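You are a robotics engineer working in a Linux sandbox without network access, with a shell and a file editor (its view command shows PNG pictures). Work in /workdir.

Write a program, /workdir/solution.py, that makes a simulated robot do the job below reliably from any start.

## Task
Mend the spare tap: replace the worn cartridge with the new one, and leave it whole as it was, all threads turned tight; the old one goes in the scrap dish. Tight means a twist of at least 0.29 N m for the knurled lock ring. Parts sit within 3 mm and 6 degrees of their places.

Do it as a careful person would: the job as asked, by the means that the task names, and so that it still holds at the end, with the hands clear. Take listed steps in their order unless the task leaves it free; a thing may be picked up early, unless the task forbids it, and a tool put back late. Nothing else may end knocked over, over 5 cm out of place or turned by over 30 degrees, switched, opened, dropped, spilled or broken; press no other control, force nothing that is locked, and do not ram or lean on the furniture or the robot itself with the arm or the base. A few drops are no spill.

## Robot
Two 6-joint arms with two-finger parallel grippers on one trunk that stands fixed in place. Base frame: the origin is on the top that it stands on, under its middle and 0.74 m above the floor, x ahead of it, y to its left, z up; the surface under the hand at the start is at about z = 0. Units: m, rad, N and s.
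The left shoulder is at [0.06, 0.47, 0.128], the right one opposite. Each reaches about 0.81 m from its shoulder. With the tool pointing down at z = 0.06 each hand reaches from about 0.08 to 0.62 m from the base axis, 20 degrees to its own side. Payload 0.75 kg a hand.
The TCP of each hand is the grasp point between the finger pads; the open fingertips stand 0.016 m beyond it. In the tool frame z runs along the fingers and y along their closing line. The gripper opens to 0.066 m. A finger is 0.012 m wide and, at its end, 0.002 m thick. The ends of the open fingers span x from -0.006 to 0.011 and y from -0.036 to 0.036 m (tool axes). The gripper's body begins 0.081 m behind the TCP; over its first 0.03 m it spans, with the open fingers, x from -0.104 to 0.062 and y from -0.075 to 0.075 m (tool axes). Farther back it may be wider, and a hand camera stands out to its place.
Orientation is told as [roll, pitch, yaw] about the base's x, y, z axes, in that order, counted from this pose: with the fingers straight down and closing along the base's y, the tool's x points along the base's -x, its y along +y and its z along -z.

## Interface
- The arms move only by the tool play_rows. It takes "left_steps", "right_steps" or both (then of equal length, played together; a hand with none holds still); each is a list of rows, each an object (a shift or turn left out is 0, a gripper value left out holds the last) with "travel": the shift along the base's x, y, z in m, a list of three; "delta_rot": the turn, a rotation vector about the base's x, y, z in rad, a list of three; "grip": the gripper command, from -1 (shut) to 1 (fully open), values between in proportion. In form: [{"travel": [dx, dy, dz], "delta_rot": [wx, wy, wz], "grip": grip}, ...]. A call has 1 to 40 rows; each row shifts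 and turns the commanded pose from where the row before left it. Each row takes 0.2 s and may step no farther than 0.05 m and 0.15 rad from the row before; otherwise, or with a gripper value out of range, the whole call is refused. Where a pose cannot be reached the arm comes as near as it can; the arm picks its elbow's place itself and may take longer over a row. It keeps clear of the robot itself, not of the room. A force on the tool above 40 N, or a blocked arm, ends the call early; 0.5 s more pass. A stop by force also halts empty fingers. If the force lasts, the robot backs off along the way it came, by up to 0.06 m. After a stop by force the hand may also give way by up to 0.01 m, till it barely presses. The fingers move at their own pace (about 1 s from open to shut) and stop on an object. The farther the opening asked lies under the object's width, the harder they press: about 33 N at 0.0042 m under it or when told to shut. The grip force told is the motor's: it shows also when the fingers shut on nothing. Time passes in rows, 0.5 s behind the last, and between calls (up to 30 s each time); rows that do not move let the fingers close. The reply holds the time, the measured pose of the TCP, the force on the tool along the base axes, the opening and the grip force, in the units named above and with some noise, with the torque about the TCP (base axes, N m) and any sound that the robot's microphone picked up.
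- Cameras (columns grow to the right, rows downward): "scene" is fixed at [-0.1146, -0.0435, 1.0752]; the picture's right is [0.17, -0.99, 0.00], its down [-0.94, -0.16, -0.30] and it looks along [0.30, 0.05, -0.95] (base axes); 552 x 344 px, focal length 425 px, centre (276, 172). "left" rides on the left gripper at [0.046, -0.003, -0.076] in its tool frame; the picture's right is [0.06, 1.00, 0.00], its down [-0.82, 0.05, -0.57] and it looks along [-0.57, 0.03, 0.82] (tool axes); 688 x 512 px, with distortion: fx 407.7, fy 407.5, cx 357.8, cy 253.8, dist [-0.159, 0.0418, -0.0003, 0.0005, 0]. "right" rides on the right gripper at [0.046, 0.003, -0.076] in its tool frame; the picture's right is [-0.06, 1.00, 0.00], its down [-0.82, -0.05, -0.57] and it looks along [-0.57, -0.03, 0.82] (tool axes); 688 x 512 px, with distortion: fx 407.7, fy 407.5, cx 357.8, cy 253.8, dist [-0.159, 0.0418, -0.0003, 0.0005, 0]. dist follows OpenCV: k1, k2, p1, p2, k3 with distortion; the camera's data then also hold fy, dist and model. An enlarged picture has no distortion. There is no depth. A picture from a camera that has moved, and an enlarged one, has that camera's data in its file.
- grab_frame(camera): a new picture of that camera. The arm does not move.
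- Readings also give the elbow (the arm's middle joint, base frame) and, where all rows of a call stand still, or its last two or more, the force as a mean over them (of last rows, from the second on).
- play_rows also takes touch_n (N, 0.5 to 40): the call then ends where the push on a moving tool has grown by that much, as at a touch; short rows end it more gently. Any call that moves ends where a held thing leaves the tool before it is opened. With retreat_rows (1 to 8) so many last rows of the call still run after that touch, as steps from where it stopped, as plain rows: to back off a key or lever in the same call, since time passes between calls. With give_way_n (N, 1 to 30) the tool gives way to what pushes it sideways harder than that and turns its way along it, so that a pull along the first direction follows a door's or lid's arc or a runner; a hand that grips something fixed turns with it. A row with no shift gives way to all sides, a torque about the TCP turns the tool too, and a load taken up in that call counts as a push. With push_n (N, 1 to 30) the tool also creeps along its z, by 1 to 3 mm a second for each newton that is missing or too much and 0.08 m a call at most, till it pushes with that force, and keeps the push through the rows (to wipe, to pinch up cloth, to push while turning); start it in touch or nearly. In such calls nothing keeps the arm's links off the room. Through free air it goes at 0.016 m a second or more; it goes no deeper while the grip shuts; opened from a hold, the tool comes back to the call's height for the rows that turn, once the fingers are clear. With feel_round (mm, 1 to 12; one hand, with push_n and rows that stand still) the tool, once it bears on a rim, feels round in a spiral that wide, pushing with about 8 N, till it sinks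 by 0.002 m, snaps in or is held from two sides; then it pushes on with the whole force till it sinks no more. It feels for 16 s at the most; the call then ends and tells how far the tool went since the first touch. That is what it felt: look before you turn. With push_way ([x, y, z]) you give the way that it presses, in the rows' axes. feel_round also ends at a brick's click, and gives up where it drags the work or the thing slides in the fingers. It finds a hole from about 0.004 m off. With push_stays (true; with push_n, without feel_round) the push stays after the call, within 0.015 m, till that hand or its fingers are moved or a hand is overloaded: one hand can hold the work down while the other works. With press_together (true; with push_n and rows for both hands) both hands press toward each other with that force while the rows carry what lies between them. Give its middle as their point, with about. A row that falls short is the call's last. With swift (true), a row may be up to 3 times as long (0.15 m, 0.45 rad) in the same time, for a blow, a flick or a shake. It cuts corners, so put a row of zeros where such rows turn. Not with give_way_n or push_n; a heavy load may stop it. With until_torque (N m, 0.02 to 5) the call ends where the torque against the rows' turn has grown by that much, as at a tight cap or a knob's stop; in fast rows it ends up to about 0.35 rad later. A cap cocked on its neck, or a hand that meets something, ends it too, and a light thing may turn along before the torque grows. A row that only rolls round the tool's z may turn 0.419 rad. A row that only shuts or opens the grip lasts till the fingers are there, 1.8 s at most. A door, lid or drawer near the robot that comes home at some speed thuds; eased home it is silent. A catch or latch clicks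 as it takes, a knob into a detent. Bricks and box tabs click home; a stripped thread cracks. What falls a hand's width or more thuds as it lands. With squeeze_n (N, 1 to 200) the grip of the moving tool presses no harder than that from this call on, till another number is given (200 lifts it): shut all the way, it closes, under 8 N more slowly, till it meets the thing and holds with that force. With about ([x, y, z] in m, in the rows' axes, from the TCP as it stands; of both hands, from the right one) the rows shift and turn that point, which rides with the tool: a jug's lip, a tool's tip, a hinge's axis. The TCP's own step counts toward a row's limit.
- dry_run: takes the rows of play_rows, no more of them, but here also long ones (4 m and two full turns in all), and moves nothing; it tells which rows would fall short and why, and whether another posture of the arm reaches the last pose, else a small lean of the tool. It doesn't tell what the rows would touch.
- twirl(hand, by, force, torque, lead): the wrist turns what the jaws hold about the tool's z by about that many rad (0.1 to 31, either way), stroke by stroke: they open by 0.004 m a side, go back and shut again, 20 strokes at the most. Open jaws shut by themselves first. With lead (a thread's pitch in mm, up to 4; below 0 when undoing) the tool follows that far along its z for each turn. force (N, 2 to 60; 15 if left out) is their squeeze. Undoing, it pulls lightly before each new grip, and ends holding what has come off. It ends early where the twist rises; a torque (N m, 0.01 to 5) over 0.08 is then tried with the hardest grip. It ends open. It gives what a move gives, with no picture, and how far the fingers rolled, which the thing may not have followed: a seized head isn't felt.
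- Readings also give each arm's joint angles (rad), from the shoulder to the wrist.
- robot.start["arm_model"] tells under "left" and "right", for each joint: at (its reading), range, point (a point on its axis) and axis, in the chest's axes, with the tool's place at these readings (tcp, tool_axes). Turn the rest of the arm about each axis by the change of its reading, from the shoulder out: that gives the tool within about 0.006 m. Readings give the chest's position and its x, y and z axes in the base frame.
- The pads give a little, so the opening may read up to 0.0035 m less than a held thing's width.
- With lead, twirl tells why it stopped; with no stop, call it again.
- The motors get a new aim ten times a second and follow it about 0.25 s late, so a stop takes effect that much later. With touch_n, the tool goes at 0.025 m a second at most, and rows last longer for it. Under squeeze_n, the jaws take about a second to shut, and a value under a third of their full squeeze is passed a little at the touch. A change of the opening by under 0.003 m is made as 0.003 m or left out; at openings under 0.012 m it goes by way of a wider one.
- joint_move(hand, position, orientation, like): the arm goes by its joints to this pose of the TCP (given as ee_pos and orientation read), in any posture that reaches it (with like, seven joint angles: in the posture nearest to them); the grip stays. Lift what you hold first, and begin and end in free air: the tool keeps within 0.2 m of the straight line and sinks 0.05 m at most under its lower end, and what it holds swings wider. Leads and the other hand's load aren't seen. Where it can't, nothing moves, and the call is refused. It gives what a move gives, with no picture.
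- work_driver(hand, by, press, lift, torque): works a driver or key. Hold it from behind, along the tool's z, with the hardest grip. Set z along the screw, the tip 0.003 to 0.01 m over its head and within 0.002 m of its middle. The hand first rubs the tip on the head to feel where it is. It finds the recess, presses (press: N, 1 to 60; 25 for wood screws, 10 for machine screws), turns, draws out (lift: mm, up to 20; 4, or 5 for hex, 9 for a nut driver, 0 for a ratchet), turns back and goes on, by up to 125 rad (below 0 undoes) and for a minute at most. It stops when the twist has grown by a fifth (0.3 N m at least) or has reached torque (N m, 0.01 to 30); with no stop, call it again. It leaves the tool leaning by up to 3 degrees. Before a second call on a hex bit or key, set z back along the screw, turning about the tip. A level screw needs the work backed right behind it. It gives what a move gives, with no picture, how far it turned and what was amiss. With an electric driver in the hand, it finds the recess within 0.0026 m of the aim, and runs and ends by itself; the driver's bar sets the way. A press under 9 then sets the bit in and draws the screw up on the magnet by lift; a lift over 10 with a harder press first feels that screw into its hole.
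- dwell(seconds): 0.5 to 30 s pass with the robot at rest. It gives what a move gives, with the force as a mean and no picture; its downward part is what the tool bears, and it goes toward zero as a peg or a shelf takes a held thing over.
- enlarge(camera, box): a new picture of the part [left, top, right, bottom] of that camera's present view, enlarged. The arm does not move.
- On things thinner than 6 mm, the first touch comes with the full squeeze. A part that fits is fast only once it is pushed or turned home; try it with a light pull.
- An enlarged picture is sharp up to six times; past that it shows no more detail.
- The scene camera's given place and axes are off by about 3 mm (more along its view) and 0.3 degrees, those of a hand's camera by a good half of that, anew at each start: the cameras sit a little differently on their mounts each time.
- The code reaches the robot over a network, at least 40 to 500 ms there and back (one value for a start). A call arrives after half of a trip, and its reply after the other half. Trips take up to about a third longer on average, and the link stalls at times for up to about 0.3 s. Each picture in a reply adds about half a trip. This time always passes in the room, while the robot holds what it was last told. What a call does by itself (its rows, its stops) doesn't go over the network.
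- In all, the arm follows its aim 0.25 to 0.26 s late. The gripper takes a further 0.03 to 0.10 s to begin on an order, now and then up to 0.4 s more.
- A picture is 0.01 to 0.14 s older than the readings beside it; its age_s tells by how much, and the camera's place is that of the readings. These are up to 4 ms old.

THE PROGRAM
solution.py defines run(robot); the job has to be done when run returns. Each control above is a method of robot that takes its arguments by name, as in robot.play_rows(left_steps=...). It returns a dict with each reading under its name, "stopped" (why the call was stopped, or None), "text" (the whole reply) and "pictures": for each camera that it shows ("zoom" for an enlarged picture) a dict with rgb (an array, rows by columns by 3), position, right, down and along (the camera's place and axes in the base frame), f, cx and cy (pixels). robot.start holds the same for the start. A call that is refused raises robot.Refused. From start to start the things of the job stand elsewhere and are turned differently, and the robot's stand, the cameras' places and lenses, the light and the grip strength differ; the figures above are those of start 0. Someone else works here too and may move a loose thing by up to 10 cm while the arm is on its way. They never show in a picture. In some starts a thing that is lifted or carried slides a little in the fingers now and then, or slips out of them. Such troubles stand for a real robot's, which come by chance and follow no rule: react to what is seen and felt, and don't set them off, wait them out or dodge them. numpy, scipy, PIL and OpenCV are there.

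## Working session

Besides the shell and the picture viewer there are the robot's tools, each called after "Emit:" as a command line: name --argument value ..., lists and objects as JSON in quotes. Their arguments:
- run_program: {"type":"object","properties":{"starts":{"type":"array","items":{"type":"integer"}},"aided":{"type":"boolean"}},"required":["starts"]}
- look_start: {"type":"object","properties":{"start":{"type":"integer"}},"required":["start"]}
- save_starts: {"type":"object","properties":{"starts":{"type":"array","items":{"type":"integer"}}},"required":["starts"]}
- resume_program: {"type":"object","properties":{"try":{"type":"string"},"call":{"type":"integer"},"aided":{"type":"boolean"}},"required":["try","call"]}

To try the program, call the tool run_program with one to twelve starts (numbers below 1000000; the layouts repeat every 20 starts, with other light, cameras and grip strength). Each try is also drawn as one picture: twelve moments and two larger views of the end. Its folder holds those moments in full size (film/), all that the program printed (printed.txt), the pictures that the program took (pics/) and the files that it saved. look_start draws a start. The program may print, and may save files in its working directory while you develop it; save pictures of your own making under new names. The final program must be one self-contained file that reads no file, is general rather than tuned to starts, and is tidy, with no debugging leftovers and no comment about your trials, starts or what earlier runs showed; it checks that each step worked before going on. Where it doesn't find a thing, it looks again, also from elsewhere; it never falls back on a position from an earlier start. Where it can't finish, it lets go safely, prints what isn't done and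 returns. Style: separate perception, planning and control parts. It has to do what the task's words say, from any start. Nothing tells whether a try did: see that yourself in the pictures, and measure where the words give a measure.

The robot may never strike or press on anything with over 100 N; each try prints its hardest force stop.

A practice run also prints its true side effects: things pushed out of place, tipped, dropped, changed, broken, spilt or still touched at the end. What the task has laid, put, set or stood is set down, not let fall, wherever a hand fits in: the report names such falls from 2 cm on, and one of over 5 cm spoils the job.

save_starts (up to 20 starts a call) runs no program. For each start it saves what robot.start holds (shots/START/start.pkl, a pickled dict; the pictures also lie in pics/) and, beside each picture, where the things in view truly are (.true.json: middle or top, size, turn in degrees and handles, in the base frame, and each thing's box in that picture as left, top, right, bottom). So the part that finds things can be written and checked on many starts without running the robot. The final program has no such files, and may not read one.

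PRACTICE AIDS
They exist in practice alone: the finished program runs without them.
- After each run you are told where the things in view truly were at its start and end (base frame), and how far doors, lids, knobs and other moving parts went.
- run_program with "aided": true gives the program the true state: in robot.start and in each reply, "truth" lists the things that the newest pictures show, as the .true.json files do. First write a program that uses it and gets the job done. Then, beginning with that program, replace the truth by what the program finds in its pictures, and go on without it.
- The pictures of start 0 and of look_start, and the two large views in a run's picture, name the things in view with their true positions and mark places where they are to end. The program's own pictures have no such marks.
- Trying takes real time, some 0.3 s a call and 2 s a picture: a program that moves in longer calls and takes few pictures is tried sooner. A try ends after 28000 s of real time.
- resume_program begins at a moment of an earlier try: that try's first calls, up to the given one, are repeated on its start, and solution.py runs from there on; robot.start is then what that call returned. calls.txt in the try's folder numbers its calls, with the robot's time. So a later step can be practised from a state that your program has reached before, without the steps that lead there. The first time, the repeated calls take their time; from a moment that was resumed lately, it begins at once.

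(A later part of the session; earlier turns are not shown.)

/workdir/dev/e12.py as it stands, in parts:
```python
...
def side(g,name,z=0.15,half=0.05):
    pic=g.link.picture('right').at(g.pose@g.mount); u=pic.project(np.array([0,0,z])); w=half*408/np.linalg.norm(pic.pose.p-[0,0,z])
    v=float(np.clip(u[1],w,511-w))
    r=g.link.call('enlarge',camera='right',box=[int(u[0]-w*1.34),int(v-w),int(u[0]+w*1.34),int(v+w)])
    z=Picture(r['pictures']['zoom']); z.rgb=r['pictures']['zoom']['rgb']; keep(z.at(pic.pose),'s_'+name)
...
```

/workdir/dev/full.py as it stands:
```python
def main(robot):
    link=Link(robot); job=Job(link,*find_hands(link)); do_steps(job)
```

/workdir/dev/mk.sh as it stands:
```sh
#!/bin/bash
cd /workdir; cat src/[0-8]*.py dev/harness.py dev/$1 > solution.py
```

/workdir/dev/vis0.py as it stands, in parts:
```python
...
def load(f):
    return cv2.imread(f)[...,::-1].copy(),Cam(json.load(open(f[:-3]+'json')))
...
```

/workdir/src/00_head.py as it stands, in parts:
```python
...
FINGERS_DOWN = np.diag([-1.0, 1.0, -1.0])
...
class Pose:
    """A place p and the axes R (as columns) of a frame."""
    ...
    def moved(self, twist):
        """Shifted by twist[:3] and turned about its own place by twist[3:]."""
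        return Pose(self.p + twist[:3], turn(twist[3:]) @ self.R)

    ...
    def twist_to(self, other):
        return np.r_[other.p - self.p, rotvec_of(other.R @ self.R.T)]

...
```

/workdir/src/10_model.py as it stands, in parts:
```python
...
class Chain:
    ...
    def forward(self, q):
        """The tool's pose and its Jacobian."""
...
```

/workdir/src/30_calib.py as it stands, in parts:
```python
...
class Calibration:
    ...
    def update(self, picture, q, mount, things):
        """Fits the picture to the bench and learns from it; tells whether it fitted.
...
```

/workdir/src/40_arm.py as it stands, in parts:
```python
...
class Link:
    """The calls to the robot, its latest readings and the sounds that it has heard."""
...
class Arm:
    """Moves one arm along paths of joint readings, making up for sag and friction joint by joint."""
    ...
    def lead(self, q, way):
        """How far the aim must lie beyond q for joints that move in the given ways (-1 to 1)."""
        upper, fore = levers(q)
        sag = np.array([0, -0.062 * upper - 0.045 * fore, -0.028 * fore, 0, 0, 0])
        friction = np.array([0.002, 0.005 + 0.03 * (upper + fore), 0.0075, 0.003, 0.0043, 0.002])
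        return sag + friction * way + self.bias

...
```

```bash
cd /workdir; cat > dev/fr.py <<'E'
exec(open('/workdir/dev/lib.py').read())
np.set_printoptions(precision=2,suppress=True,linewidth=200)
def series(d,side):
    log=pickle.load(open(d+'/log.pkl','rb')); st=pickle.load(open(d+'/start.pkl','rb'))
    link=Link.__new__(Link); link.state=dict(st); arm=Arm(link,side); aim=None; out=[]
    def ik(pose,q):
        for _ in range(8):
            p,J=arm.chain.forward(q); q=q+np.linalg.solve(J.T@J+1e-8*np.eye(6),J.T@p.twist_to(pose))
        return q
    for n,name,kw,r in log:
        q0=arm.q; link.state.update(r)
        if name=='joint_move' and kw['hand']==side: aim=Pose(np.array(kw['position']),Rotation.from_euler('xyz',kw['orientation']).as_matrix()@FINGERS_DOWN)
        if name=='play_rows' and side+'_steps' in kw and aim is not None:
            poses=[]
            for row in kw[side+'_steps']:
                aim=aim.moved(np.r_[row.get('travel',[0,0,0]),row.get('delta_rot',[0,0,0])]); poses.append(aim)
            rows=kw[side+'_steps']
            if r.get('stopped'):
                if 'torque' not in r['stopped']: aim=None
                else: aim=None
                continue
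            if len(rows)>=4 and 'travel' in rows[-1] and 'travel' in rows[-2] and np.linalg.norm(rows[-2]['travel'])<1e-9:
                q=arm.q; ext,rel=ik(poses[-2],q),ik(poses[-1],q); fr=arm.lead(q,1)-arm.lead(q,0)
                out.append((n,q,(ext-rel)/fr,ext-q-arm.lead(q,0),fr,q-q0,rel-q-arm.lead(q,0)))
    return out
if __name__=='__main__':
  for d in sorted(glob.glob('/workdir/runs/'+sys.argv[1]+'*')):
    for side in('left','right'):
        o=series(d,side); way,lead,fr,dq,rel=(np.array([x[i] for x in o]) for i in(2,3,4,5,6)); s=f'{d[-8:]} {side[0]} {len(o):3}'
        for j in(0,1,2,4):
            m=(abs(way[:,j])>0.9)&(abs(dq[:,j])>0.003); A=np.c_[np.ones(m.sum()),fr[m,j]*way[m,j]]; x=np.linalg.lstsq(A,lead[m,j],rcond=None)[0]
            miss=lead[m,j]-rel[m,j]-fr[m,j]*way[m,j]
            s+=f' | j{j} b{x[0]*1000:5.1f} k{x[1]:.2f} res{np.median(abs(lead[m,j]-A@x))*1000:4.1f} miss{np.median(abs(rel[m,j]-(ext0:=0)-0))*0+np.median(abs(lead[m,j]-fr[m,j]*way[m,j]-np.median(lead[m,j]-fr[m,j]*way[m,j])))*1000:4.1f}'
        print(s)
E
OMP_NUM_THREADS=1 python3 dev/fr.py 042
```

```text
start202 l 143 | j0 b  1.9 k1.49 res 2.9 miss 2.8 | j1 b  3.5 k0.97 res 2.2 miss 2.4 | j2 b -1.0 k0.89 res 2.9 miss 2.5 | j4 b  0.4 k0.96 res 2.0 miss 2.1
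start202 r  35 | j0 b -0.2 k1.30 res 1.1 miss 1.3 | j1 b -0.6 k1.08 res 1.4 miss 2.0 | j2 b  4.2 k0.97 res 2.7 miss 2.4 | j4 b -2.3 k0.89 res 3.2 miss 3.2
start300 l 127 | j0 b -0.1 k1.49 res 1.3 miss 1.5 | j1 b -1.8 k1.06 res 2.1 miss 2.4 | j2 b  5.3 k0.90 res 2.9 miss 2.8 | j4 b -2.5 k0.90 res 2.3 miss 2.2
start300 r  31 | j0 b -0.1 k0.95 res 0.9 miss 0.9 | j1 b  1.4 k0.91 res 2.4 miss 3.1 | j2 b  0.5 k1.04 res 3.4 miss 3.1 | j4 b  0.2 k0.93 res 3.2 miss 3.3
start301 l 116 | j0 b  0.0 k0.83 res 1.1 miss 1.3 | j1 b -0.9 k0.98 res 2.0 miss 2.0 | j2 b  3.7 k0.89 res 2.0 miss 2.1 | j4 b -0.8 k0.78 res 2.0 miss 1.9
start301 r  29 | j0 b  0.6 k0.79 res 1.2 miss 0.9 | j1 b -1.3 k1.02 res 3.4 miss 3.2 | j2 b  5.0 k0.80 res 3.7 miss 2.3 | j4 b -1.8 k0.76 res 2.5 miss 2.2
start305 l 123 | j0 b  0.2 k1.01 res 1.4 miss 1.3 | j1 b -2.2 k1.17 res 1.8 miss 2.9 | j2 b  3.9 k0.89 res 2.1 miss 2.1 | j4 b -0.7 k0.95 res 1.8 miss 1.8
start305 r  32 | j0 b -1.0 k1.26 res 0.7 miss 1.0 | j1 b -2.3 k1.07 res 1.6 miss 1.5 | j2 b  7.2 k0.67 res 1.1 miss 1.7 | j4 b -2.9 k0.74 res 1.4 miss 1.3
start306 l 122 | j0 b -0.2 k1.03 res 1.5 miss 1.5 | j1 b -2.2 k1.03 res 2.1 miss 1.9 | j2 b  2.5 k1.04 res 2.5 miss 2.3 | j4 b  0.1 k0.84 res 2.2 miss 2.5
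start306 r  49 | j0 b  1.2 k1.17 res 0.8 miss 0.8 | j1 b  4.4 k0.94 res 4.0 miss 3.6 | j2 b -5.6 k0.86 res 5.8 miss 6.4 | j4 b  2.5 k0.83 res 3.2 miss 3.0
start309 l 129 | j0 b -0.1 k0.70 res 2.0 miss 2.0 | j1 b -1.7 k1.07 res 2.3 miss 2.5 | j2 b  4.5 k0.86 res 4.2 miss 3.3 | j4 b -1.0 k0.83 res 2.8 miss 2.7
start309 r  29 | j0 b  1.0 k0.89 res 2.0 miss 1.5 | j1 b  0.4 k0.95 res 2.7 miss 2.8 | j2 b  2.1 k0.89 res 3.1 miss 3.7 | j4 b -1.8 k0.68 res 2.5 miss 2.4
start311 l 138 | j0 b -0.6 k1.21 res 1.1 miss 1.1 | j1 b -1.8 k0.99 res 2.3 miss 2.2 | j2 b  6.6 k0.80 res 4.4 miss 4.2 | j4 b -2.0 k0.65 res 3.1 miss 3.2
start311 r  29 | j0 b -1.9 k1.74 res 3.0 miss 1.9 | j1 b -0.8 k1.07 res 2.1 miss 1.5 | j2 b  3.5 k1.17 res 1.3 miss 1.6 | j4 b -1.2 k1.12 res 1.3 miss 1.3
start313 l 146 | j0 b  1.2 k0.96 res 1.4 miss 1.1 | j1 b -1.2 k1.06 res 2.0 miss 2.6 | j2 b  4.3 k0.96 res 3.1 miss 2.9 | j4 b -2.5 k0.99 res 3.4 miss 3.2
start313 r  26 | j0 b  1.9 k0.89 res 0.7 miss 0.6 | j1 b  0.7 k1.03 res 2.9 miss 2.6 | j2 b -0.4 k1.06 res 4.1 miss 3.4 | j4 b  2.9 k0.82 res 4.5 miss 4.8
start314 l 142 | j0 b  1.6 k0.77 res 2.1 miss 2.0 | j1 b -1.6 k0.96 res 1.3 miss 1.6 | j2 b  6.6 k0.93 res 3.6 miss 3.6 | j4 b -3.3 k0.90 res 2.7 miss 2.6
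start314 r  25 | j0 b  0.5 k0.78 res 0.6 miss 0.8 | j1 b -0.4 k1.06 res 0.8 miss 0.8 | j2 b  1.3 k0.99 res 1.5 miss 1.3 | j4 b  0.7 k0.93 res 1.0 miss 1.3
start317 l 126 | j0 b -0.1 k1.18 res 1.8 miss 1.9 | j1 b -0.7 k1.12 res 1.4 miss 2.1 | j2 b  2.9 k1.07 res 2.3 miss 2.2 | j4 b -0.7 k0.91 res 1.7 miss 1.7
start317 r  34 | j0 b -0.1 k1.15 res 1.2 miss 1.2 | j1 b  0.5 k0.98 res 2.0 miss 1.7 | j2 b  1.9 k0.81 res 2.7 miss 2.6 | j4 b -0.4 k0.75 res 1.9 miss 2.3
start318 l 135 | j0 b  1.4 k1.17 res 1.1 miss 1.0 | j1 b -1.9 k0.99 res 2.1 miss 1.8 | j2 b  8.9 k0.79 res 3.7 miss 4.1 | j4 b -5.8 k0.83 res 3.3 miss 3.1
start318 r  29 | j0 b  0.2 k0.75 res 0.9 miss 0.6 | j1 b -1.1 k1.20 res 1.4 miss 2.7 | j2 b  4.9 k1.17 res 2.8 miss 2.3 | j4 b -2.9 k1.11 res 1.1 miss 1.4
start322 l 126 | j0 b -1.1 k1.31 res 1.6 miss 1.9 | j1 b  1.6 k0.93 res 1.7 miss 1.4 | j2 b  3.0 k0.89 res 2.4 miss 2.0 | j4 b -1.8 k0.89 res 2.0 miss 2.2
start322 r  31 | j0 b -0.2 k1.60 res 0.9 miss 1.7 | j1 b -0.2 k0.98 res 2.6 miss 1.6 | j2 b  0.3 k0.69 res 4.5 miss 3.2 | j4 b  2.7 k0.49 res 2.4 miss 2.5
```

```bash
cd /workdir; dev/mk.sh full.py
```

```text
(no output)
```

Emit:
run_program --starts '[1,11,40,202,313,317,401,406,411,414,423,427]' --aided true

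```text
start 1: the program ran to its end; ended at 659 s after 289 calls; force stops 0; side effects: none; picture: runs/043_start1/film.png
truly, at the start (base frame, m): new cartridge middle [0.268, -0.155, 0.047], turned -60.0 degrees; cover dome middle [0.223, 0.03, 0.129], turned -90.0 degrees; tap handle middle [0.19, 0.03, 0.168], turned -90.0 degrees; scrap dish inside top [0.255, -0.251, 0.013], turned 4.0 degrees; tap stand middle [0.231, 0.003, 0.065], turned -90.0 degrees; scrap dish middle [0.255, -0.251, 0.022], turned 4.0 degrees; tap leaflet middle [0.439, -0.063, 0.133], turned -91.0 degrees; tap parts board middle [0.208, 0.03, 0.01], turned -90.0 degrees; yellow t-shirt middle [0.369, -0.507, 0.037], its own corners (two of the hem, then the upper outer ends) [[0.373, -0.586, 0.006], [0.365, -0.514, 0.006], [0.467, -0.458, 0.006], [0.292, -0.562, 0.006]], the middle of its top edge [0.392, -0.423, 0.01], 21% lying open; washing basket middle [0.378, -0.51, 0.04], turned 0.0 degrees; filter leaflet middle [0.667, 0.03, 0.133], turned -90.0 degrees
truly, at the end (base frame, m): cover dome middle [0.223, 0.03, 0.129], turned -89.0 degrees; tap handle middle [0.189, 0.031, 0.168], turned -90.0 degrees; worn cartridge middle [0.256, -0.25, 0.05], turned -90.0 degrees; scrap dish inside top [0.255, -0.251, 0.013], turned 4.0 degrees; scrap dish middle [0.255, -0.251, 0.022], turned 4.0 degrees; yellow t-shirt middle [0.369, -0.507, 0.037], its own corners (two of the hem, then the upper outer ends) [[0.373, -0.586, 0.006], [0.365, -0.514, 0.006], [0.467, -0.458, 0.006], [0.292, -0.562, 0.006]], the middle of its top edge [0.392, -0.423, 0.01], 21% lying open; washing basket middle [0.378, -0.51, 0.04], turned 0.0 degrees; tap leaflet middle [0.439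, -0.063, 0.133], turned -91.0 degrees; tap stand middle [0.23, 0.004, 0.065], turned -90.0 degrees; tap parts board middle [0.208, 0.03, 0.01], turned -90.0 degrees; trap leaflet middle [0.667, 0.462, 0.133], turned -90.0 degrees

start 11: the program ran to its end; ended at 909 s after 362 calls; force stops 0; side effects: none; picture: runs/043_start11/film.png
truly, at the start (base frame, m): new cartridge middle [0.218, -0.205, 0.047], turned -60.0 degrees; cover dome middle [0.173, -0.02, 0.129], turned -90.0 degrees; tap handle middle [0.14, -0.02, 0.168], turned -90.0 degrees; scrap dish inside top [0.118, -0.295, 0.013], turned -90.0 degrees; yellow t-shirt middle [0.319, -0.557, 0.037], its own corners (two of the hem, then the upper outer ends) [[0.323, -0.636, 0.006], [0.315, -0.564, 0.006], [0.417, -0.508, 0.006], [0.242, -0.612, 0.006]], the middle of its top edge [0.342, -0.473, 0.01], 21% lying open; washing basket middle [0.328, -0.56, 0.04], turned 0.0 degrees; scrap dish middle [0.118, -0.295, 0.022], turned -90.0 degrees; trap leaflet middle [0.617, 0.412, 0.133], turned -90.0 degrees; tap leaflet middle [0.391, -0.049, 0.133], turned -85.0 degrees
truly, at the end (base frame, m): cover dome middle [0.173, -0.019, 0.129], turned -90.0 degrees; tap handle middle [0.14, -0.018, 0.168], turned -90.0 degrees; worn cartridge middle [0.119, -0.295, 0.051], turned -90.0 degrees; scrap dish inside top [0.118, -0.295, 0.013], turned -90.0 degrees; scrap dish middle [0.118, -0.295, 0.022], turned -90.0 degrees; yellow t-shirt middle [0.319, -0.557, 0.037], its own corners (two of the hem, then the upper outer ends) [[0.323, -0.636, 0.006], [0.315, -0.564, 0.006], [0.417, -0.508, 0.006], [0.242, -0.612, 0.006]], the middle of its top edge [0.342, -0.473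, 0.01], 21% lying open; washing basket middle [0.328, -0.56, 0.04], turned 0.0 degrees; tap stand middle [0.181, -0.046, 0.065], turned -90.0 degrees; tap leaflet middle [0.391, -0.049, 0.133], turned -85.0 degrees; tap parts board middle [0.158, -0.019, 0.01], turned -90.0 degrees; trap leaflet middle [0.617, 0.412, 0.133], turned -90.0 degrees

start 40: the program ran to its end; ended at 649 s after 289 calls; force stops 0; side effects: none; picture: runs/043_start40/film.png
truly, at the start (base frame, m): new cartridge middle [0.268, -0.155, 0.047], turned -60.0 degrees; cover dome middle [0.223, 0.03, 0.129], turned -90.0 degrees; tap handle middle [0.19, 0.03, 0.168], turned -90.0 degrees; scrap dish inside top [0.168, -0.245, 0.013], turned -90.0 degrees; tap stand middle [0.231, 0.003, 0.065], turned -90.0 degrees; tap leaflet middle [0.444, 0.047, 0.133], turned -87.0 degrees; tap parts board middle [0.208, 0.03, 0.01], turned -90.0 degrees; scrap dish middle [0.168, -0.245, 0.022], turned -90.0 degrees; yellow t-shirt middle [0.369, -0.507, 0.037], its own corners (two of the hem, then the upper outer ends) [[0.373, -0.586, 0.006], [0.365, -0.514, 0.006], [0.467, -0.458, 0.006], [0.292, -0.562, 0.006]], the middle of its top edge [0.392, -0.423, 0.01], 21% lying open; filter leaflet middle [0.667, 0.03, 0.133], turned -90.0 degrees; washing basket middle [0.378, -0.51, 0.04], turned 0.0 degrees
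truly, at the end (base frame, m): cover dome middle [0.223, 0.03, 0.129], turned -90.0 degrees; tap handle middle [0.189, 0.03, 0.168], turned -90.0 degrees; worn cartridge middle [0.168, -0.242, 0.051], turned -90.0 degrees; scrap dish inside top [0.168, -0.245, 0.013], turned -90.0 degrees; scrap dish middle [0.168, -0.245, 0.022], turned -90.0 degrees; yellow t-shirt middle [0.369, -0.507, 0.037], its own corners (two of the hem, then the upper outer ends) [[0.373, -0.586, 0.006], [0.365, -0.514, 0.006], [0.467, -0.458, 0.006], [0.292, -0.562, 0.006]], the middle of its top edge [0.392, -0.423, 0.01], 21% lying open; washing basket middle [0.378, -0.51, 0.04], turned 0.0 degrees; tap stand middle [0.23, 0.003, 0.065], turned -90.0 degrees; tap parts board middle [0.208, 0.03, 0.01], turned -90.0 degrees; tap leaflet middle [0.444, 0.047, 0.133], turned -87.0 degrees

start 202: the program ran to its end; ended at 652 s after 293 calls; force stops 0; side effects: none; picture: runs/043_start202/film.png
truly, at the start (base frame, m): new cartridge middle [0.268, -0.155, 0.047], turned -60.0 degrees; cover dome middle [0.223, 0.03, 0.129], turned -90.0 degrees; tap handle middle [0.19, 0.03, 0.168], turned -90.0 degrees; scrap dish inside top [0.168, -0.245, 0.013], turned -90.0 degrees; scrap dish middle [0.168, -0.245, 0.022], turned -90.0 degrees; tap leaflet middle [0.439, -0.011, 0.133], turned -93.0 degrees; tap stand middle [0.231, 0.003, 0.065], turned -90.0 degrees; tap parts board middle [0.208, 0.03, 0.01], turned -90.0 degrees; yellow t-shirt middle [0.369, -0.507, 0.037], its own corners (two of the hem, then the upper outer ends) [[0.373, -0.586, 0.006], [0.365, -0.514, 0.006], [0.467, -0.458, 0.006], [0.292, -0.562, 0.006]], the middle of its top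 edge [0.392, -0.423, 0.01], 21% lying open; washing basket middle [0.378, -0.51, 0.04], turned 0.0 degrees; trap leaflet middle [0.667, 0.462, 0.133], turned -90.0 degrees
truly, at the end (base frame, m): cover dome middle [0.222, 0.031, 0.129], turned -90.0 degrees; tap handle middle [0.189, 0.031, 0.168], turned -90.0 degrees; worn cartridge middle [0.168, -0.243, 0.051], turned -90.0 degrees; scrap dish inside top [0.168, -0.245, 0.013], turned -90.0 degrees; scrap dish middle [0.168, -0.245, 0.022], turned -90.0 degrees; yellow t-shirt middle [0.369, -0.507, 0.037], its own corners (two of the hem, then the upper outer ends) [[0.373, -0.586, 0.006], [0.365, -0.514, 0.006], [0.467, -0.458, 0.006], [0.292, -0.562, 0.006]], the middle of its top edge [0.392, -0.423, 0.01], 21% lying open; washing basket middle [0.378, -0.51, 0.04], turned 0.0 degrees; tap stand middle [0.23, 0.003, 0.065], turned -90.0 degrees; tap leaflet middle [0.439, -0.011, 0.133], turned -93.0 degrees; tap parts board middle [0.208, 0.03, 0.01], turned -90.0 degrees; trap leaflet middle [0.667, 0.462, 0.133], turned -90.0 degrees

start 313: the program ran to its end; ended at 625 s after 285 calls; force stops 0; side effects: none; picture: runs/043_start313/film.png
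truly, at the start (base frame, m): new cartridge middle [0.268, -0.155, 0.047], turned -60.0 degrees; cover dome middle [0.223, 0.03, 0.129], turned -90.0 degrees; tap handle middle [0.19, 0.03, 0.168], turned -90.0 degrees; scrap dish inside top [0.168, -0.245, 0.013], turned -90.0 degrees; tap stand middle [0.231, 0.003, 0.065], turned -90.0 degrees; tap leaflet middle [0.442, 0.073, 0.133], turned -86.0 degrees; tap parts board middle [0.208, 0.03, 0.01], turned -90.0 degrees; scrap dish middle [0.168, -0.245, 0.022], turned -90.0 degrees; yellow t-shirt middle [0.369, -0.507, 0.037], its own corners (two of the hem, then the upper outer ends) [[0.373, -0.586, 0.006], [0.365, -0.514, 0.006], [0.467, -0.458, 0.006], [0.292, -0.562, 0.006]], the middle of its top edge [0.392, -0.423, 0.01], 21% lying open; filter leaflet middle [0.667, 0.03, 0.133], turned -90.0 degrees; washing basket middle [0.378, -0.51, 0.04], turned 0.0 degrees
truly, at the end (base frame, m): cover dome middle [0.223, 0.03, 0.129], turned -90.0 degrees; tap handle middle [0.189, 0.029, 0.168], turned -90.0 degrees; worn cartridge middle [0.168, -0.242, 0.051], turned -90.0 degrees; scrap dish inside top [0.168, -0.245, 0.013], turned -90.0 degrees; scrap dish middle [0.168, -0.245, 0.022], turned -90.0 degrees; yellow t-shirt middle [0.369, -0.507, 0.037], its own corners (two of the hem, then the upper outer ends) [[0.373, -0.586, 0.006], [0.365, -0.514, 0.006], [0.467, -0.458, 0.006], [0.292, -0.562, 0.006]], the middle of its top edge [0.392, -0.423, 0.01], 21% lying open; washing basket middle [0.378, -0.51, 0.04], turned 0.0 degrees; tap stand middle [0.23, 0.002, 0.065], turned -90.0 degrees; tap leaflet middle [0.442, 0.073, 0.133], turned -86.0 degrees; tap parts board middle [0.208, 0.03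, 0.01], turned -90.0 degrees; trap leaflet middle [0.667, 0.462, 0.133], turned -90.0 degrees

start 317: the program ran to its end; ended at 678 s after 290 calls; force stops 0; side effects: none; picture: runs/043_start317/film.png
truly, at the start (base frame, m): new cartridge middle [0.268, -0.155, 0.047], turned -60.0 degrees; cover dome middle [0.223, 0.03, 0.129], turned -90.0 degrees; tap handle middle [0.19, 0.03, 0.168], turned -90.0 degrees; scrap dish inside top [0.168, -0.245, 0.013], turned -90.0 degrees; scrap dish middle [0.168, -0.245, 0.022], turned -90.0 degrees; yellow t-shirt middle [0.369, -0.507, 0.037], its own corners (two of the hem, then the upper outer ends) [[0.373, -0.586, 0.006], [0.365, -0.514, 0.006], [0.467, -0.458, 0.006], [0.292, -0.562, 0.006]], the middle of its top edge [0.392, -0.423, 0.01], 21% lying open; tap leaflet middle [0.442, 0.011, 0.133], turned -86.0 degrees; washing basket middle [0.378, -0.51, 0.04], turned 0.0 degrees; tap stand middle [0.231, 0.003, 0.065], turned -90.0 degrees; trap leaflet middle [0.667, 0.462, 0.133], turned -90.0 degrees; tap parts board middle [0.208, 0.03, 0.01], turned -90.0 degrees
truly, at the end (base frame, m): cover dome middle [0.224, 0.029, 0.129], turned -90.0 degrees; tap handle middle [0.19, 0.029, 0.168], turned -90.0 degrees; worn cartridge middle [0.169, -0.246, 0.051], turned -90.0 degrees; scrap dish inside top [0.168, -0.245, 0.013], turned -90.0 degrees; scrap dish middle [0.168, -0.245, 0.022], turned -90.0 degrees; yellow t-shirt middle [0.369, -0.507, 0.037], its own corners (two of the hem, then the upper outer ends) [[0.373, -0.586, 0.006], [0.365, -0.514, 0.006], [0.467, -0.458, 0.006], [0.292, -0.562, 0.006]], the middle of its top edge [0.392, -0.423, 0.01],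 21% lying open; washing basket middle [0.378, -0.51, 0.04], turned 0.0 degrees; tap stand middle [0.231, 0.002, 0.065], turned -90.0 degrees; tap parts board middle [0.208, 0.03, 0.01], turned -90.0 degrees; tap leaflet middle [0.442, 0.011, 0.133], turned -86.0 degrees; trap leaflet middle [0.667, 0.462, 0.133], turned -90.0 degrees

start 401: the program ran to its end; ended at 635 s after 280 calls; force stops 0; side effects: none; picture: runs/043_start401/film.png
truly, at the start (base frame, m): new cartridge middle [0.268, -0.155, 0.047], turned -60.0 degrees; cover dome middle [0.223, 0.03, 0.129], turned -90.0 degrees; tap handle middle [0.19, 0.03, 0.168], turned -90.0 degrees; scrap dish inside top [0.255, -0.251, 0.013], turned 4.0 degrees; tap stand middle [0.231, 0.003, 0.065], turned -90.0 degrees; scrap dish middle [0.255, -0.251, 0.022], turned 4.0 degrees; tap leaflet middle [0.439, -0.063, 0.133], turned -91.0 degrees; tap parts board middle [0.208, 0.03, 0.01], turned -90.0 degrees; yellow t-shirt middle [0.369, -0.507, 0.037], its own corners (two of the hem, then the upper outer ends) [[0.373, -0.586, 0.006], [0.365, -0.514, 0.006], [0.467, -0.458, 0.006], [0.292, -0.562, 0.006]], the middle of its top edge [0.392, -0.423, 0.01], 21% lying open; washing basket middle [0.378, -0.51, 0.04], turned 0.0 degrees; filter leaflet middle [0.667, 0.03, 0.133], turned -90.0 degrees
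truly, at the end (base frame, m): cover dome middle [0.223, 0.03, 0.129], turned -91.0 degrees; tap handle middle [0.19, 0.03, 0.168], turned -90.0 degrees; worn cartridge middle [0.256, -0.25, 0.05], turned -90.0 degrees; scrap dish inside top [0.255, -0.251, 0.013], turned 4.0 degrees; scrap dish middle [0.255, -0.251, 0.022], turned 4.0 degrees; yellow t-shirt middle [0.369, -0.507, 0.037], its own corners (two of the hem, then the upper outer ends) [[0.373, -0.586, 0.006], [0.365, -0.514, 0.006], [0.467, -0.458, 0.006], [0.292, -0.562, 0.006]], the middle of its top edge [0.392, -0.423, 0.01], 21% lying open; washing basket middle [0.378, -0.51, 0.04], turned 0.0 degrees; tap leaflet middle [0.439, -0.063, 0.133], turned -91.0 degrees; tap stand middle [0.231, 0.003, 0.065], turned -90.0 degrees; tap parts board middle [0.208, 0.03, 0.01], turned -90.0 degrees; trap leaflet middle [0.667, 0.462, 0.133], turned -90.0 degrees

start 406: the program ran to its end; ended at 675 s after 291 calls; force stops 0; side effects: none; picture: runs/043_start406/film.png
truly, at the start (base frame, m): new cartridge middle [0.268, -0.155, 0.047], turned -60.0 degrees; cover dome middle [0.223, 0.03, 0.129], turned -90.0 degrees; tap handle middle [0.19, 0.03, 0.168], turned -90.0 degrees; scrap dish inside top [0.238, -0.248, 0.013], turned -8.0 degrees; tap stand middle [0.231, 0.003, 0.065], turned -90.0 degrees; tap leaflet middle [0.437, 0.048, 0.133], turned -94.0 degrees; scrap dish middle [0.238, -0.248, 0.022], turned -8.0 degrees; tap parts board middle [0.208, 0.03, 0.01], turned -90.0 degrees; yellow t-shirt middle [0.369, -0.507, 0.037], its own corners (two of the hem, then the upper outer ends) [[0.373, -0.586, 0.006], [0.365, -0.514, 0.006], [0.467, -0.458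, 0.006], [0.292, -0.562, 0.006]], the middle of its top edge [0.392, -0.423, 0.01], 21% lying open; washing basket middle [0.378, -0.51, 0.04], turned 0.0 degrees; filter leaflet middle [0.667, 0.03, 0.133], turned -90.0 degrees
truly, at the end (base frame, m): cover dome middle [0.223, 0.029, 0.129], turned -90.0 degrees; tap handle middle [0.19, 0.029, 0.168], turned -91.0 degrees; worn cartridge middle [0.239, -0.248, 0.05], turned -90.0 degrees; scrap dish inside top [0.238, -0.248, 0.013], turned -8.0 degrees; scrap dish middle [0.238, -0.248, 0.022], turned -8.0 degrees; yellow t-shirt middle [0.369, -0.507, 0.037], its own corners (two of the hem, then the upper outer ends) [[0.373, -0.586, 0.006], [0.365, -0.514, 0.006], [0.467, -0.458, 0.006], [0.292, -0.562, 0.006]], the middle of its top edge [0.392, -0.423, 0.01], 21% lying open; washing basket middle [0.378, -0.51, 0.04], turned 0.0 degrees; tap stand middle [0.231, 0.001, 0.065], turned -90.0 degrees; tap parts board middle [0.208, 0.029, 0.01], turned -90.0 degrees; tap leaflet middle [0.437, 0.048, 0.133], turned -94.0 degrees; trap leaflet middle [0.667, 0.462, 0.133], turned -90.0 degrees

start 411: the program ran to its end; ended at 583 s after 256 calls; force stops 0; side effects: none; picture: runs/043_start411/film.png
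truly, at the start (base frame, m): new cartridge middle [0.218, -0.205, 0.047], turned -60.0 degrees; cover dome middle [0.173, -0.02, 0.129], turned -90.0 degrees; tap handle middle [0.14, -0.02, 0.168], turned -90.0 degrees; scrap dish inside top [0.118, -0.295, 0.013], turned -90.0 degrees; yellow t-shirt middle [0.319, -0.557, 0.037], its own corners (two of the hem, then the upper outer ends) [[0.323, -0.636, 0.006], [0.315, -0.564, 0.006], [0.417, -0.508, 0.006], [0.242, -0.612, 0.006]], the middle of its top edge [0.342, -0.473, 0.01], 21% lying open; washing basket middle [0.328, -0.56, 0.04], turned 0.0 degrees; scrap dish middle [0.118, -0.295, 0.022], turned -90.0 degrees; trap leaflet middle [0.617, 0.412, 0.133], turned -90.0 degrees
truly, at the end (base frame, m): new cartridge middle [0.218, -0.205, 0.047], turned -60.0 degrees; thrust ring middle [0.218, 0.265, 0.021], turned -90.0 degrees; heat limit ring middle [0.219, 0.194, 0.023], turned -90.0 degrees; knurled lock ring middle [0.129, 0.283, 0.02], turned 148.0 degrees; cover dome middle [0.139, 0.216, 0.029], turned -90.0 degrees; tap handle middle [0.125, 0.146, 0.025], turned -90.0 degrees; worn cartridge middle [0.201, -0.295, 0.047], turned -90.0 degrees; scrap dish inside top [0.118, -0.295, 0.013], turned -90.0 degrees; scrap dish middle [0.118, -0.295, 0.022], turned -90.0 degrees; tap stand middle [0.181, -0.048, 0.065], turned -90.0 degrees; yellow t-shirt middle [0.319, -0.557, 0.037], its own corners (two of the hem, then the upper outer ends) [[0.323, -0.636, 0.006], [0.315, -0.564, 0.006], [0.417, -0.508, 0.006], [0.242, -0.612, 0.006]], the middle of its top edge [0.342, -0.473, 0.01], 21% lying open; tap parts board middle [0.158, -0.02, 0.01], turned -90.0 degrees; tap leaflet middle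 [0.391, -0.049, 0.133], turned -85.0 degrees; washing basket middle [0.328, -0.56, 0.04], turned 0.0 degrees; trap leaflet middle [0.617, 0.412, 0.133], turned -90.0 degrees

start 414: the program ran to its end; ended at 669 s after 304 calls; force stops 0; side effects: none; picture: runs/043_start414/film.png
truly, at the start (base frame, m): new cartridge middle [0.218, -0.205, 0.047], turned -60.0 degrees; cover dome middle [0.173, -0.02, 0.129], turned -90.0 degrees; tap handle middle [0.14, -0.02, 0.168], turned -90.0 degrees; scrap dish inside top [0.118, -0.295, 0.013], turned -90.0 degrees; yellow t-shirt middle [0.319, -0.557, 0.037], its own corners (two of the hem, then the upper outer ends) [[0.323, -0.636, 0.006], [0.315, -0.564, 0.006], [0.417, -0.508, 0.006], [0.242, -0.612, 0.006]], the middle of its top edge [0.342, -0.473, 0.01], 21% lying open; washing basket middle [0.328, -0.56, 0.04], turned 0.0 degrees; trap leaflet middle [0.617, 0.412, 0.133], turned -90.0 degrees; scrap dish middle [0.118, -0.295, 0.022], turned -90.0 degrees
truly, at the end (base frame, m): cover dome middle [0.173, -0.018, 0.129], turned -90.0 degrees; tap handle middle [0.139, -0.018, 0.168], turned -90.0 degrees; worn cartridge middle [0.119, -0.297, 0.051], turned -90.0 degrees; scrap dish inside top [0.118, -0.295, 0.013], turned -90.0 degrees; scrap dish middle [0.118, -0.295, 0.022], turned -90.0 degrees; yellow t-shirt middle [0.319, -0.557, 0.037], its own corners (two of the hem, then the upper outer ends) [[0.323, -0.636, 0.006], [0.315, -0.564, 0.006], [0.417, -0.508, 0.006], [0.242, -0.612, 0.006]], the middle of its top edge [0.342, -0.473, 0.01], 21% lying open; washing basket middle [0.328, -0.56, 0.04], turned 0.0 degrees; tap leaflet middle [0.39, 0.066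, 0.133], turned -88.0 degrees; tap stand middle [0.18, -0.046, 0.065], turned -90.0 degrees; tap parts board middle [0.158, -0.019, 0.01], turned -90.0 degrees; trap leaflet middle [0.617, 0.412, 0.133], turned -90.0 degrees

start 423: the program ran to its end; ended at 722 s after 305 calls; force stops 0; side effects: none; picture: runs/043_start423/film.png
truly, at the start (base frame, m): new cartridge middle [0.268, -0.155, 0.047], turned -60.0 degrees; cover dome middle [0.223, 0.03, 0.129], turned -90.0 degrees; tap handle middle [0.19, 0.03, 0.168], turned -90.0 degrees; scrap dish inside top [0.168, -0.245, 0.013], turned -90.0 degrees; scrap dish middle [0.168, -0.245, 0.022], turned -90.0 degrees; yellow t-shirt middle [0.369, -0.507, 0.037], its own corners (two of the hem, then the upper outer ends) [[0.373, -0.586, 0.006], [0.365, -0.514, 0.006], [0.467, -0.458, 0.006], [0.292, -0.562, 0.006]], the middle of its top edge [0.392, -0.423, 0.01], 21% lying open; washing basket middle [0.378, -0.51, 0.04], turned 0.0 degrees; tap stand middle [0.231, 0.003, 0.065], turned -90.0 degrees; trap leaflet middle [0.667, 0.462, 0.133], turned -90.0 degrees; tap parts board middle [0.208, 0.03, 0.01], turned -90.0 degrees
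truly, at the end (base frame, m): cover dome middle [0.223, 0.029, 0.129], turned -90.0 degrees; tap handle middle [0.19, 0.029, 0.168], turned -90.0 degrees; worn cartridge middle [0.169, -0.245, 0.051], turned -90.0 degrees; scrap dish inside top [0.168, -0.245, 0.013], turned -90.0 degrees; scrap dish middle [0.168, -0.245, 0.022], turned -90.0 degrees; yellow t-shirt middle [0.369, -0.507, 0.037], its own corners (two of the hem, then the upper outer ends) [[0.373, -0.586, 0.006], [0.365, -0.514, 0.006], [0.467, -0.458, 0.006], [0.292, -0.562, 0.006]], the middle of its top edge [0.392, -0.423, 0.01], 21% lying open; washing basket middle [0.378, -0.51, 0.04], turned 0.0 degrees; tap leaflet middle [0.439, 0.115, 0.133], turned -93.0 degrees; tap stand middle [0.231, 0.002, 0.065], turned -90.0 degrees; tap parts board middle [0.208, 0.03, 0.01], turned -90.0 degrees; trap leaflet middle [0.667, 0.462, 0.133], turned -90.0 degrees

start 427: the program ran to its end; ended at 644 s after 296 calls; force stops 0; side effects: none; picture: runs/043_start427/film.png
truly, at the start (base frame, m): new cartridge middle [0.268, -0.155, 0.047], turned -60.0 degrees; cover dome middle [0.223, 0.03, 0.129], turned -90.0 degrees; tap handle middle [0.19, 0.03, 0.168], turned -90.0 degrees; scrap dish inside top [0.168, -0.245, 0.013], turned -90.0 degrees; tap stand middle [0.231, 0.003, 0.065], turned -90.0 degrees; tap leaflet middle [0.424, -0.015, 0.133], turned -90.0 degrees; tap parts board middle [0.208, 0.03, 0.01], turned -90.0 degrees; scrap dish middle [0.168, -0.245, 0.022], turned -90.0 degrees; yellow t-shirt middle [0.369, -0.507, 0.037], its own corners (two of the hem, then the upper outer ends) [[0.373, -0.586, 0.006], [0.365, -0.514, 0.006], [0.467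, -0.458, 0.006], [0.292, -0.562, 0.006]], the middle of its top edge [0.392, -0.423, 0.01], 21% lying open; filter leaflet middle [0.667, 0.03, 0.133], turned -90.0 degrees; washing basket middle [0.378, -0.51, 0.04], turned 0.0 degrees
truly, at the end (base frame, m): cover dome middle [0.223, 0.03, 0.129], turned -90.0 degrees; tap handle middle [0.19, 0.03, 0.168], turned -90.0 degrees; worn cartridge middle [0.168, -0.244, 0.051], turned -90.0 degrees; scrap dish inside top [0.168, -0.245, 0.013], turned -90.0 degrees; scrap dish middle [0.168, -0.245, 0.022], turned -90.0 degrees; yellow t-shirt middle [0.369, -0.507, 0.037], its own corners (two of the hem, then the upper outer ends) [[0.373, -0.586, 0.006], [0.365, -0.514, 0.006], [0.467, -0.458, 0.006], [0.292, -0.562, 0.006]], the middle of its top edge [0.392, -0.423, 0.01], 21% lying open; washing basket middle [0.378, -0.51, 0.04], turned 0.0 degrees; tap leaflet middle [0.424, -0.015, 0.133], turned -90.0 degrees; tap stand middle [0.231, 0.003, 0.065], turned -90.0 degrees; tap parts board middle [0.208, 0.03, 0.01], turned -90.0 degrees; trap leaflet middle [0.667, 0.462, 0.133], turned -90.0 degrees
```

```bash
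cd /workdir; cp final_v1.py solution.py; python3 dev/sm.py 043 | grep -v "scrap dish 0\.\|^$" | cut -c1-170
```

```text
##### 043_start1
    Wstanding handle 0.77 68 [ 43.8 153.3   7.9] err [ 0.8 -1.3 -1.3] -3.7 1s
== 6 take off the thrust ring (call 91, t 208)
    held thrust ring 0.79 82 [ 45.  286.1  54. ] err [-0.   0.1  0.5] (yaw -0) truetilt 3 slide [ 0.1  0.   3.3  0.1  3.1 -0.1]
== 10 put back the lock ring (call 157, t 356)
    held lock ring 0.79 83 [ -1.    0.3 172.8] err [-0.  -0.7  0.3] (yaw -120) truetilt 4 slide [ 0.7  0.2  2.2  0.   3.1 -0.1]
== 12 put back the cover dome (call 239, t 543)
    standing cover dome 0.30 68 [-219.4  -50.6    0.6] err [-219.4  -51.6 -109.4] (yaw -0)
== 13 put back the handle (call 263, t 596)
    held handle 0.59 84 [  3.4   1.1 171.8] err [ 4.4 -0.9 -3.4] -1.3 slide [-2.2  0.5  2.2 -0.6 -1.9  1. ]
== DONE (call 289, t 659)
##### 043_start11
== 8 fit the new cartridge (call 132, t 314)
  ! 138 stopped in row 9 (right hand): the held thing left the tool; the commanded pose is now the measured one
Trying again: the right hand was stopped on its way.
    fallen new cartridge 0.79 101 [  27.  -193.8   27. ] err [37.   0.2 37.5] -6.5 truetilt 90 1s
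    fallen new cartridge 0.69 186 [  27.  -193.7   27.1] err [37.   0.3 37.6] 10.5 truetilt 90 3s
    near new cartridge 0.83 100 [  26.9 -193.6   27.1] err [36.9  0.4 37.6] 18.8 truetilt 90
  ODDpick 146 r new cartridge w33 cost 225 [  11 -193   36] yaw -179 pitch -1 roll -4
  ODDplacing 150 [  28 -153   39] yaw -90 pitch 0 roll -0 tilt 90 11.3s
    held new cartridge 0.88 67 [  28.3 -138.6  114.2] err [ 0.3 36.4 37.7] -73.1 truetilt 89 slide [-0.2 -0.2 -0.5  0.   0.5 -0.4]
  ODDplacing 153 [  28 -153   39] yaw -90 pitch 0 roll -0 tilt 90 1.4s
    fallen new cartridge 0.71 118 [  27.2 -137.    27.7] err [-0.8 37.  38.2] -0.3 truetilt 90 1s
    fallen new cartridge 0.76 139 [  27.2 -137.    27.6] err [-0.8 37.  38.1] -0.3 truetilt 90 2s
    near new cartridge 0.72 100 [  27.6 -136.7   26.9] err [-0.4 37.3 37.4] 14.3 truetilt 90
    near new cartridge 0.71 101 [  27.6 -136.5   26.7] err [-0.4 37.5 37.2] 15.0 truetilt 90
  ODDpick 166 r new cartridge w33 cost 50 [  27 -159   33] yaw -89 pitch -41 roll -5
  ODDplacing 170 [  28 -155   32] yaw 90 pitch 50 roll -0 tilt 1 0.4s
  look 173 r at [  28 -154  105] NOFIT 73 0.95 inn [0. 0. 0.] st [0.2 0.3 0. ]
  ODDplacing 173 [  28 -155   32] yaw 90 pitch 50 roll -0 tilt 1 0.4s
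== 13 put back the handle (call 338, t 852)
    held handle 0.54 76 [ -0.3   2.  175.2] err [ 0.7 -0.6 -1. ] 0.1 slide [ 0.7 -0.1  0.2  0.6 -0.1 -0.5]
== DONE (call 362, t 909)
##### 043_start202
    Wstanding handle 0.53 67 [-16.1 123.9   6.2] err [ -1.1 -42.1  -3. ] -163.2 1s
== 8 fit the new cartridge (call 123, t 275)
    held new cartridge 0.68 57 [  0.3  -2.1 129.2] err [ 0.3 -0.1  2.7] -0.3 slide [ 1.6 -0.1  1.6 -0.   1.5  0.4]
    lower False calls 134-142 miss [ 0.1  0.   4.9  0.6 -0.1 -0.1] F [ 6. 18. 12.]
== DONE (call 293, t 652)
##### 043_start313
== 11 put back the heat limit ring (call 223, t 488)
    held heat limit ring 0.76 81 [ -0.5  -0.3 170.1] err [-0.5 -0.3  1.6] (yaw -0) slide [ 0.6  0.1  5.6  0.1  2.2 -0. ]
== DONE (call 285, t 626)
##### 043_start317
== 4 take off the heat limit ring (call 40, t 90)
    near heat limit ring 0.52 95 [ -0.8  -0.2 134. ] err [-0.8 -0.2  0.5] (yaw -0)
    standing heat limit ring 0.00 0  TRUE [  0.    0.  133.5] yaw -0.0  tilt 0
== 10 put back the lock ring (call 159, t 375)
    held lock ring 0.81 82 [  0.7  -1.9 174.4] err [-0.3  0.1  0.9] (yaw -121) truetilt 2 slide [-0.2  0.  -0.1 -0.   2.9  0.2]
== DONE (call 290, t 678)
##### 043_start40
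== 2 take off the handle (call 11, t 23)
    held handle 0.75 73 [-16.7 165.1  55.3] err [-0.6  0.4  1.1] 1.2 truetilt 2 slide [ 0.6  0.3  0.4 -0.1  0.9  2.9]
== 12 put back the cover dome (call 243, t 544)
    standing cover dome 0.28 65 [-218.1  -46.8   -0.1] err [-218.1  -46.8 -110.1] (yaw -0)
== DONE (call 289, t 649)
##### 043_start401
    Wstanding handle 0.42 90 [ 71.1 156.7  10.8] err [87.1 -8.3  1.6] 87.4 1s
== DONE (call 280, t 634)
##### 043_start406
== 5 take off the lock ring (call 53, t 121)
 [64: 45 T-0.08 w50.1]  MOVED 65 scrap dish [0. 0. 0.] -1.0
== 7 put the worn cartridge in the scrap dish (call 109, t 258)
  MOVED 125 scrap dish [ 0.  0. -1.] 1.0
== DONE (call 291, t 675)
##### 043_start411
== 0 find the new cartridge and the dish (call 2, t 6)
== 7 put the worn cartridge in the scrap dish (call 119, t 271)
  ODDplacing 125 [  28 -250   84] yaw 90 pitch 0 roll 0 tilt 0 0.3s
  ODDplacing 127 [  28 -275   83] yaw 90 pitch 0 roll 0 tilt 0 0.2s
  ODDplacing 129 [  28 -275   83] yaw 90 pitch 0 roll 0 tilt 0 0.2s
  ODDplacing 138 [  28 -276   84] yaw 90 pitch 0 roll 0 tilt 0 0.2s
  ODDplacing 140 [  28 -276   84] yaw 90 pitch 0 roll 0 tilt 0 0.2s
  ODDplacing 150 [  28 -275   84] yaw 90 pitch 0 roll 0 tilt 0 0.2s
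  ODDplacing 152 [  28 -275   83] yaw 90 pitch 0 roll -0 tilt 0 0.2s
  ODDplacing 161 [  28 -275   84] yaw 90 pitch 0 roll 0 tilt 0 0.2s
  ODDplacing 163 [  28 -275   84] yaw 90 pitch 0 roll -0 tilt 0 0.2s
  ODDplacing 172 [  28 -274   83] yaw 90 pitch 0 roll 0 tilt 0 0.2s
  ODDplacing 174 [  28 -274   83] yaw 90 pitch 0 roll -0 tilt 0 0.2s
  ODDplacing 183 [  28 -276   84] yaw 90 pitch 0 roll 0 tilt 0 0.2s
  ODDplacing 185 [  28 -276   83] yaw 90 pitch 0 roll -0 tilt 0 0.2s
  ODDplacing 194 [  28 -275   84] yaw 90 pitch 0 roll 0 tilt 0 0.2s
  ODDplacing 196 [  28 -275   84] yaw 90 pitch 0 roll 0 tilt 0 0.2s
  ODDplacing 205 [  28 -275   84] yaw 90 pitch 0 roll 0 tilt 0 0.2s
  ODDplacing 207 [  28 -275   83] yaw 90 pitch 0 roll 0 tilt 0 0.2s
  ODDplacing 216 [  28 -275   85] yaw 90 pitch 0 roll 0 tilt 0 0.2s
  ODDplacing 218 [  28 -275   84] yaw 90 pitch 0 roll -0 tilt 0 0.2s
  ODDplacing 227 [  28 -275   84] yaw 90 pitch 0 roll 0 tilt 0 0.2s
  ODDplacing 229 [  28 -275   84] yaw 90 pitch 0 roll -0 tilt 0 0.2s
  ODDplacing 238 [  28 -274   84] yaw 90 pitch 0 roll 0 tilt 0 0.2s
  ODDplacing 240 [  28 -274   83] yaw 90 pitch 0 roll -0 tilt 0 0.2s
  ODDplacing 249 [  28 -274   85] yaw 90 pitch 0 roll 0 tilt 0 0.3s
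  ODDplacing 251 [  28 -274   85] yaw 90 pitch 0 roll 0 tilt 0 0.2s
Traceback (most recent call last):
run>main>do_steps>do><run_path>.Failure: it went wrong again and again
##### 043_start414
== DONE (call 304, t 669)
##### 043_start423
== DONE (call 305, t 722)
##### 043_start427
== DONE (call 296, t 644)
```

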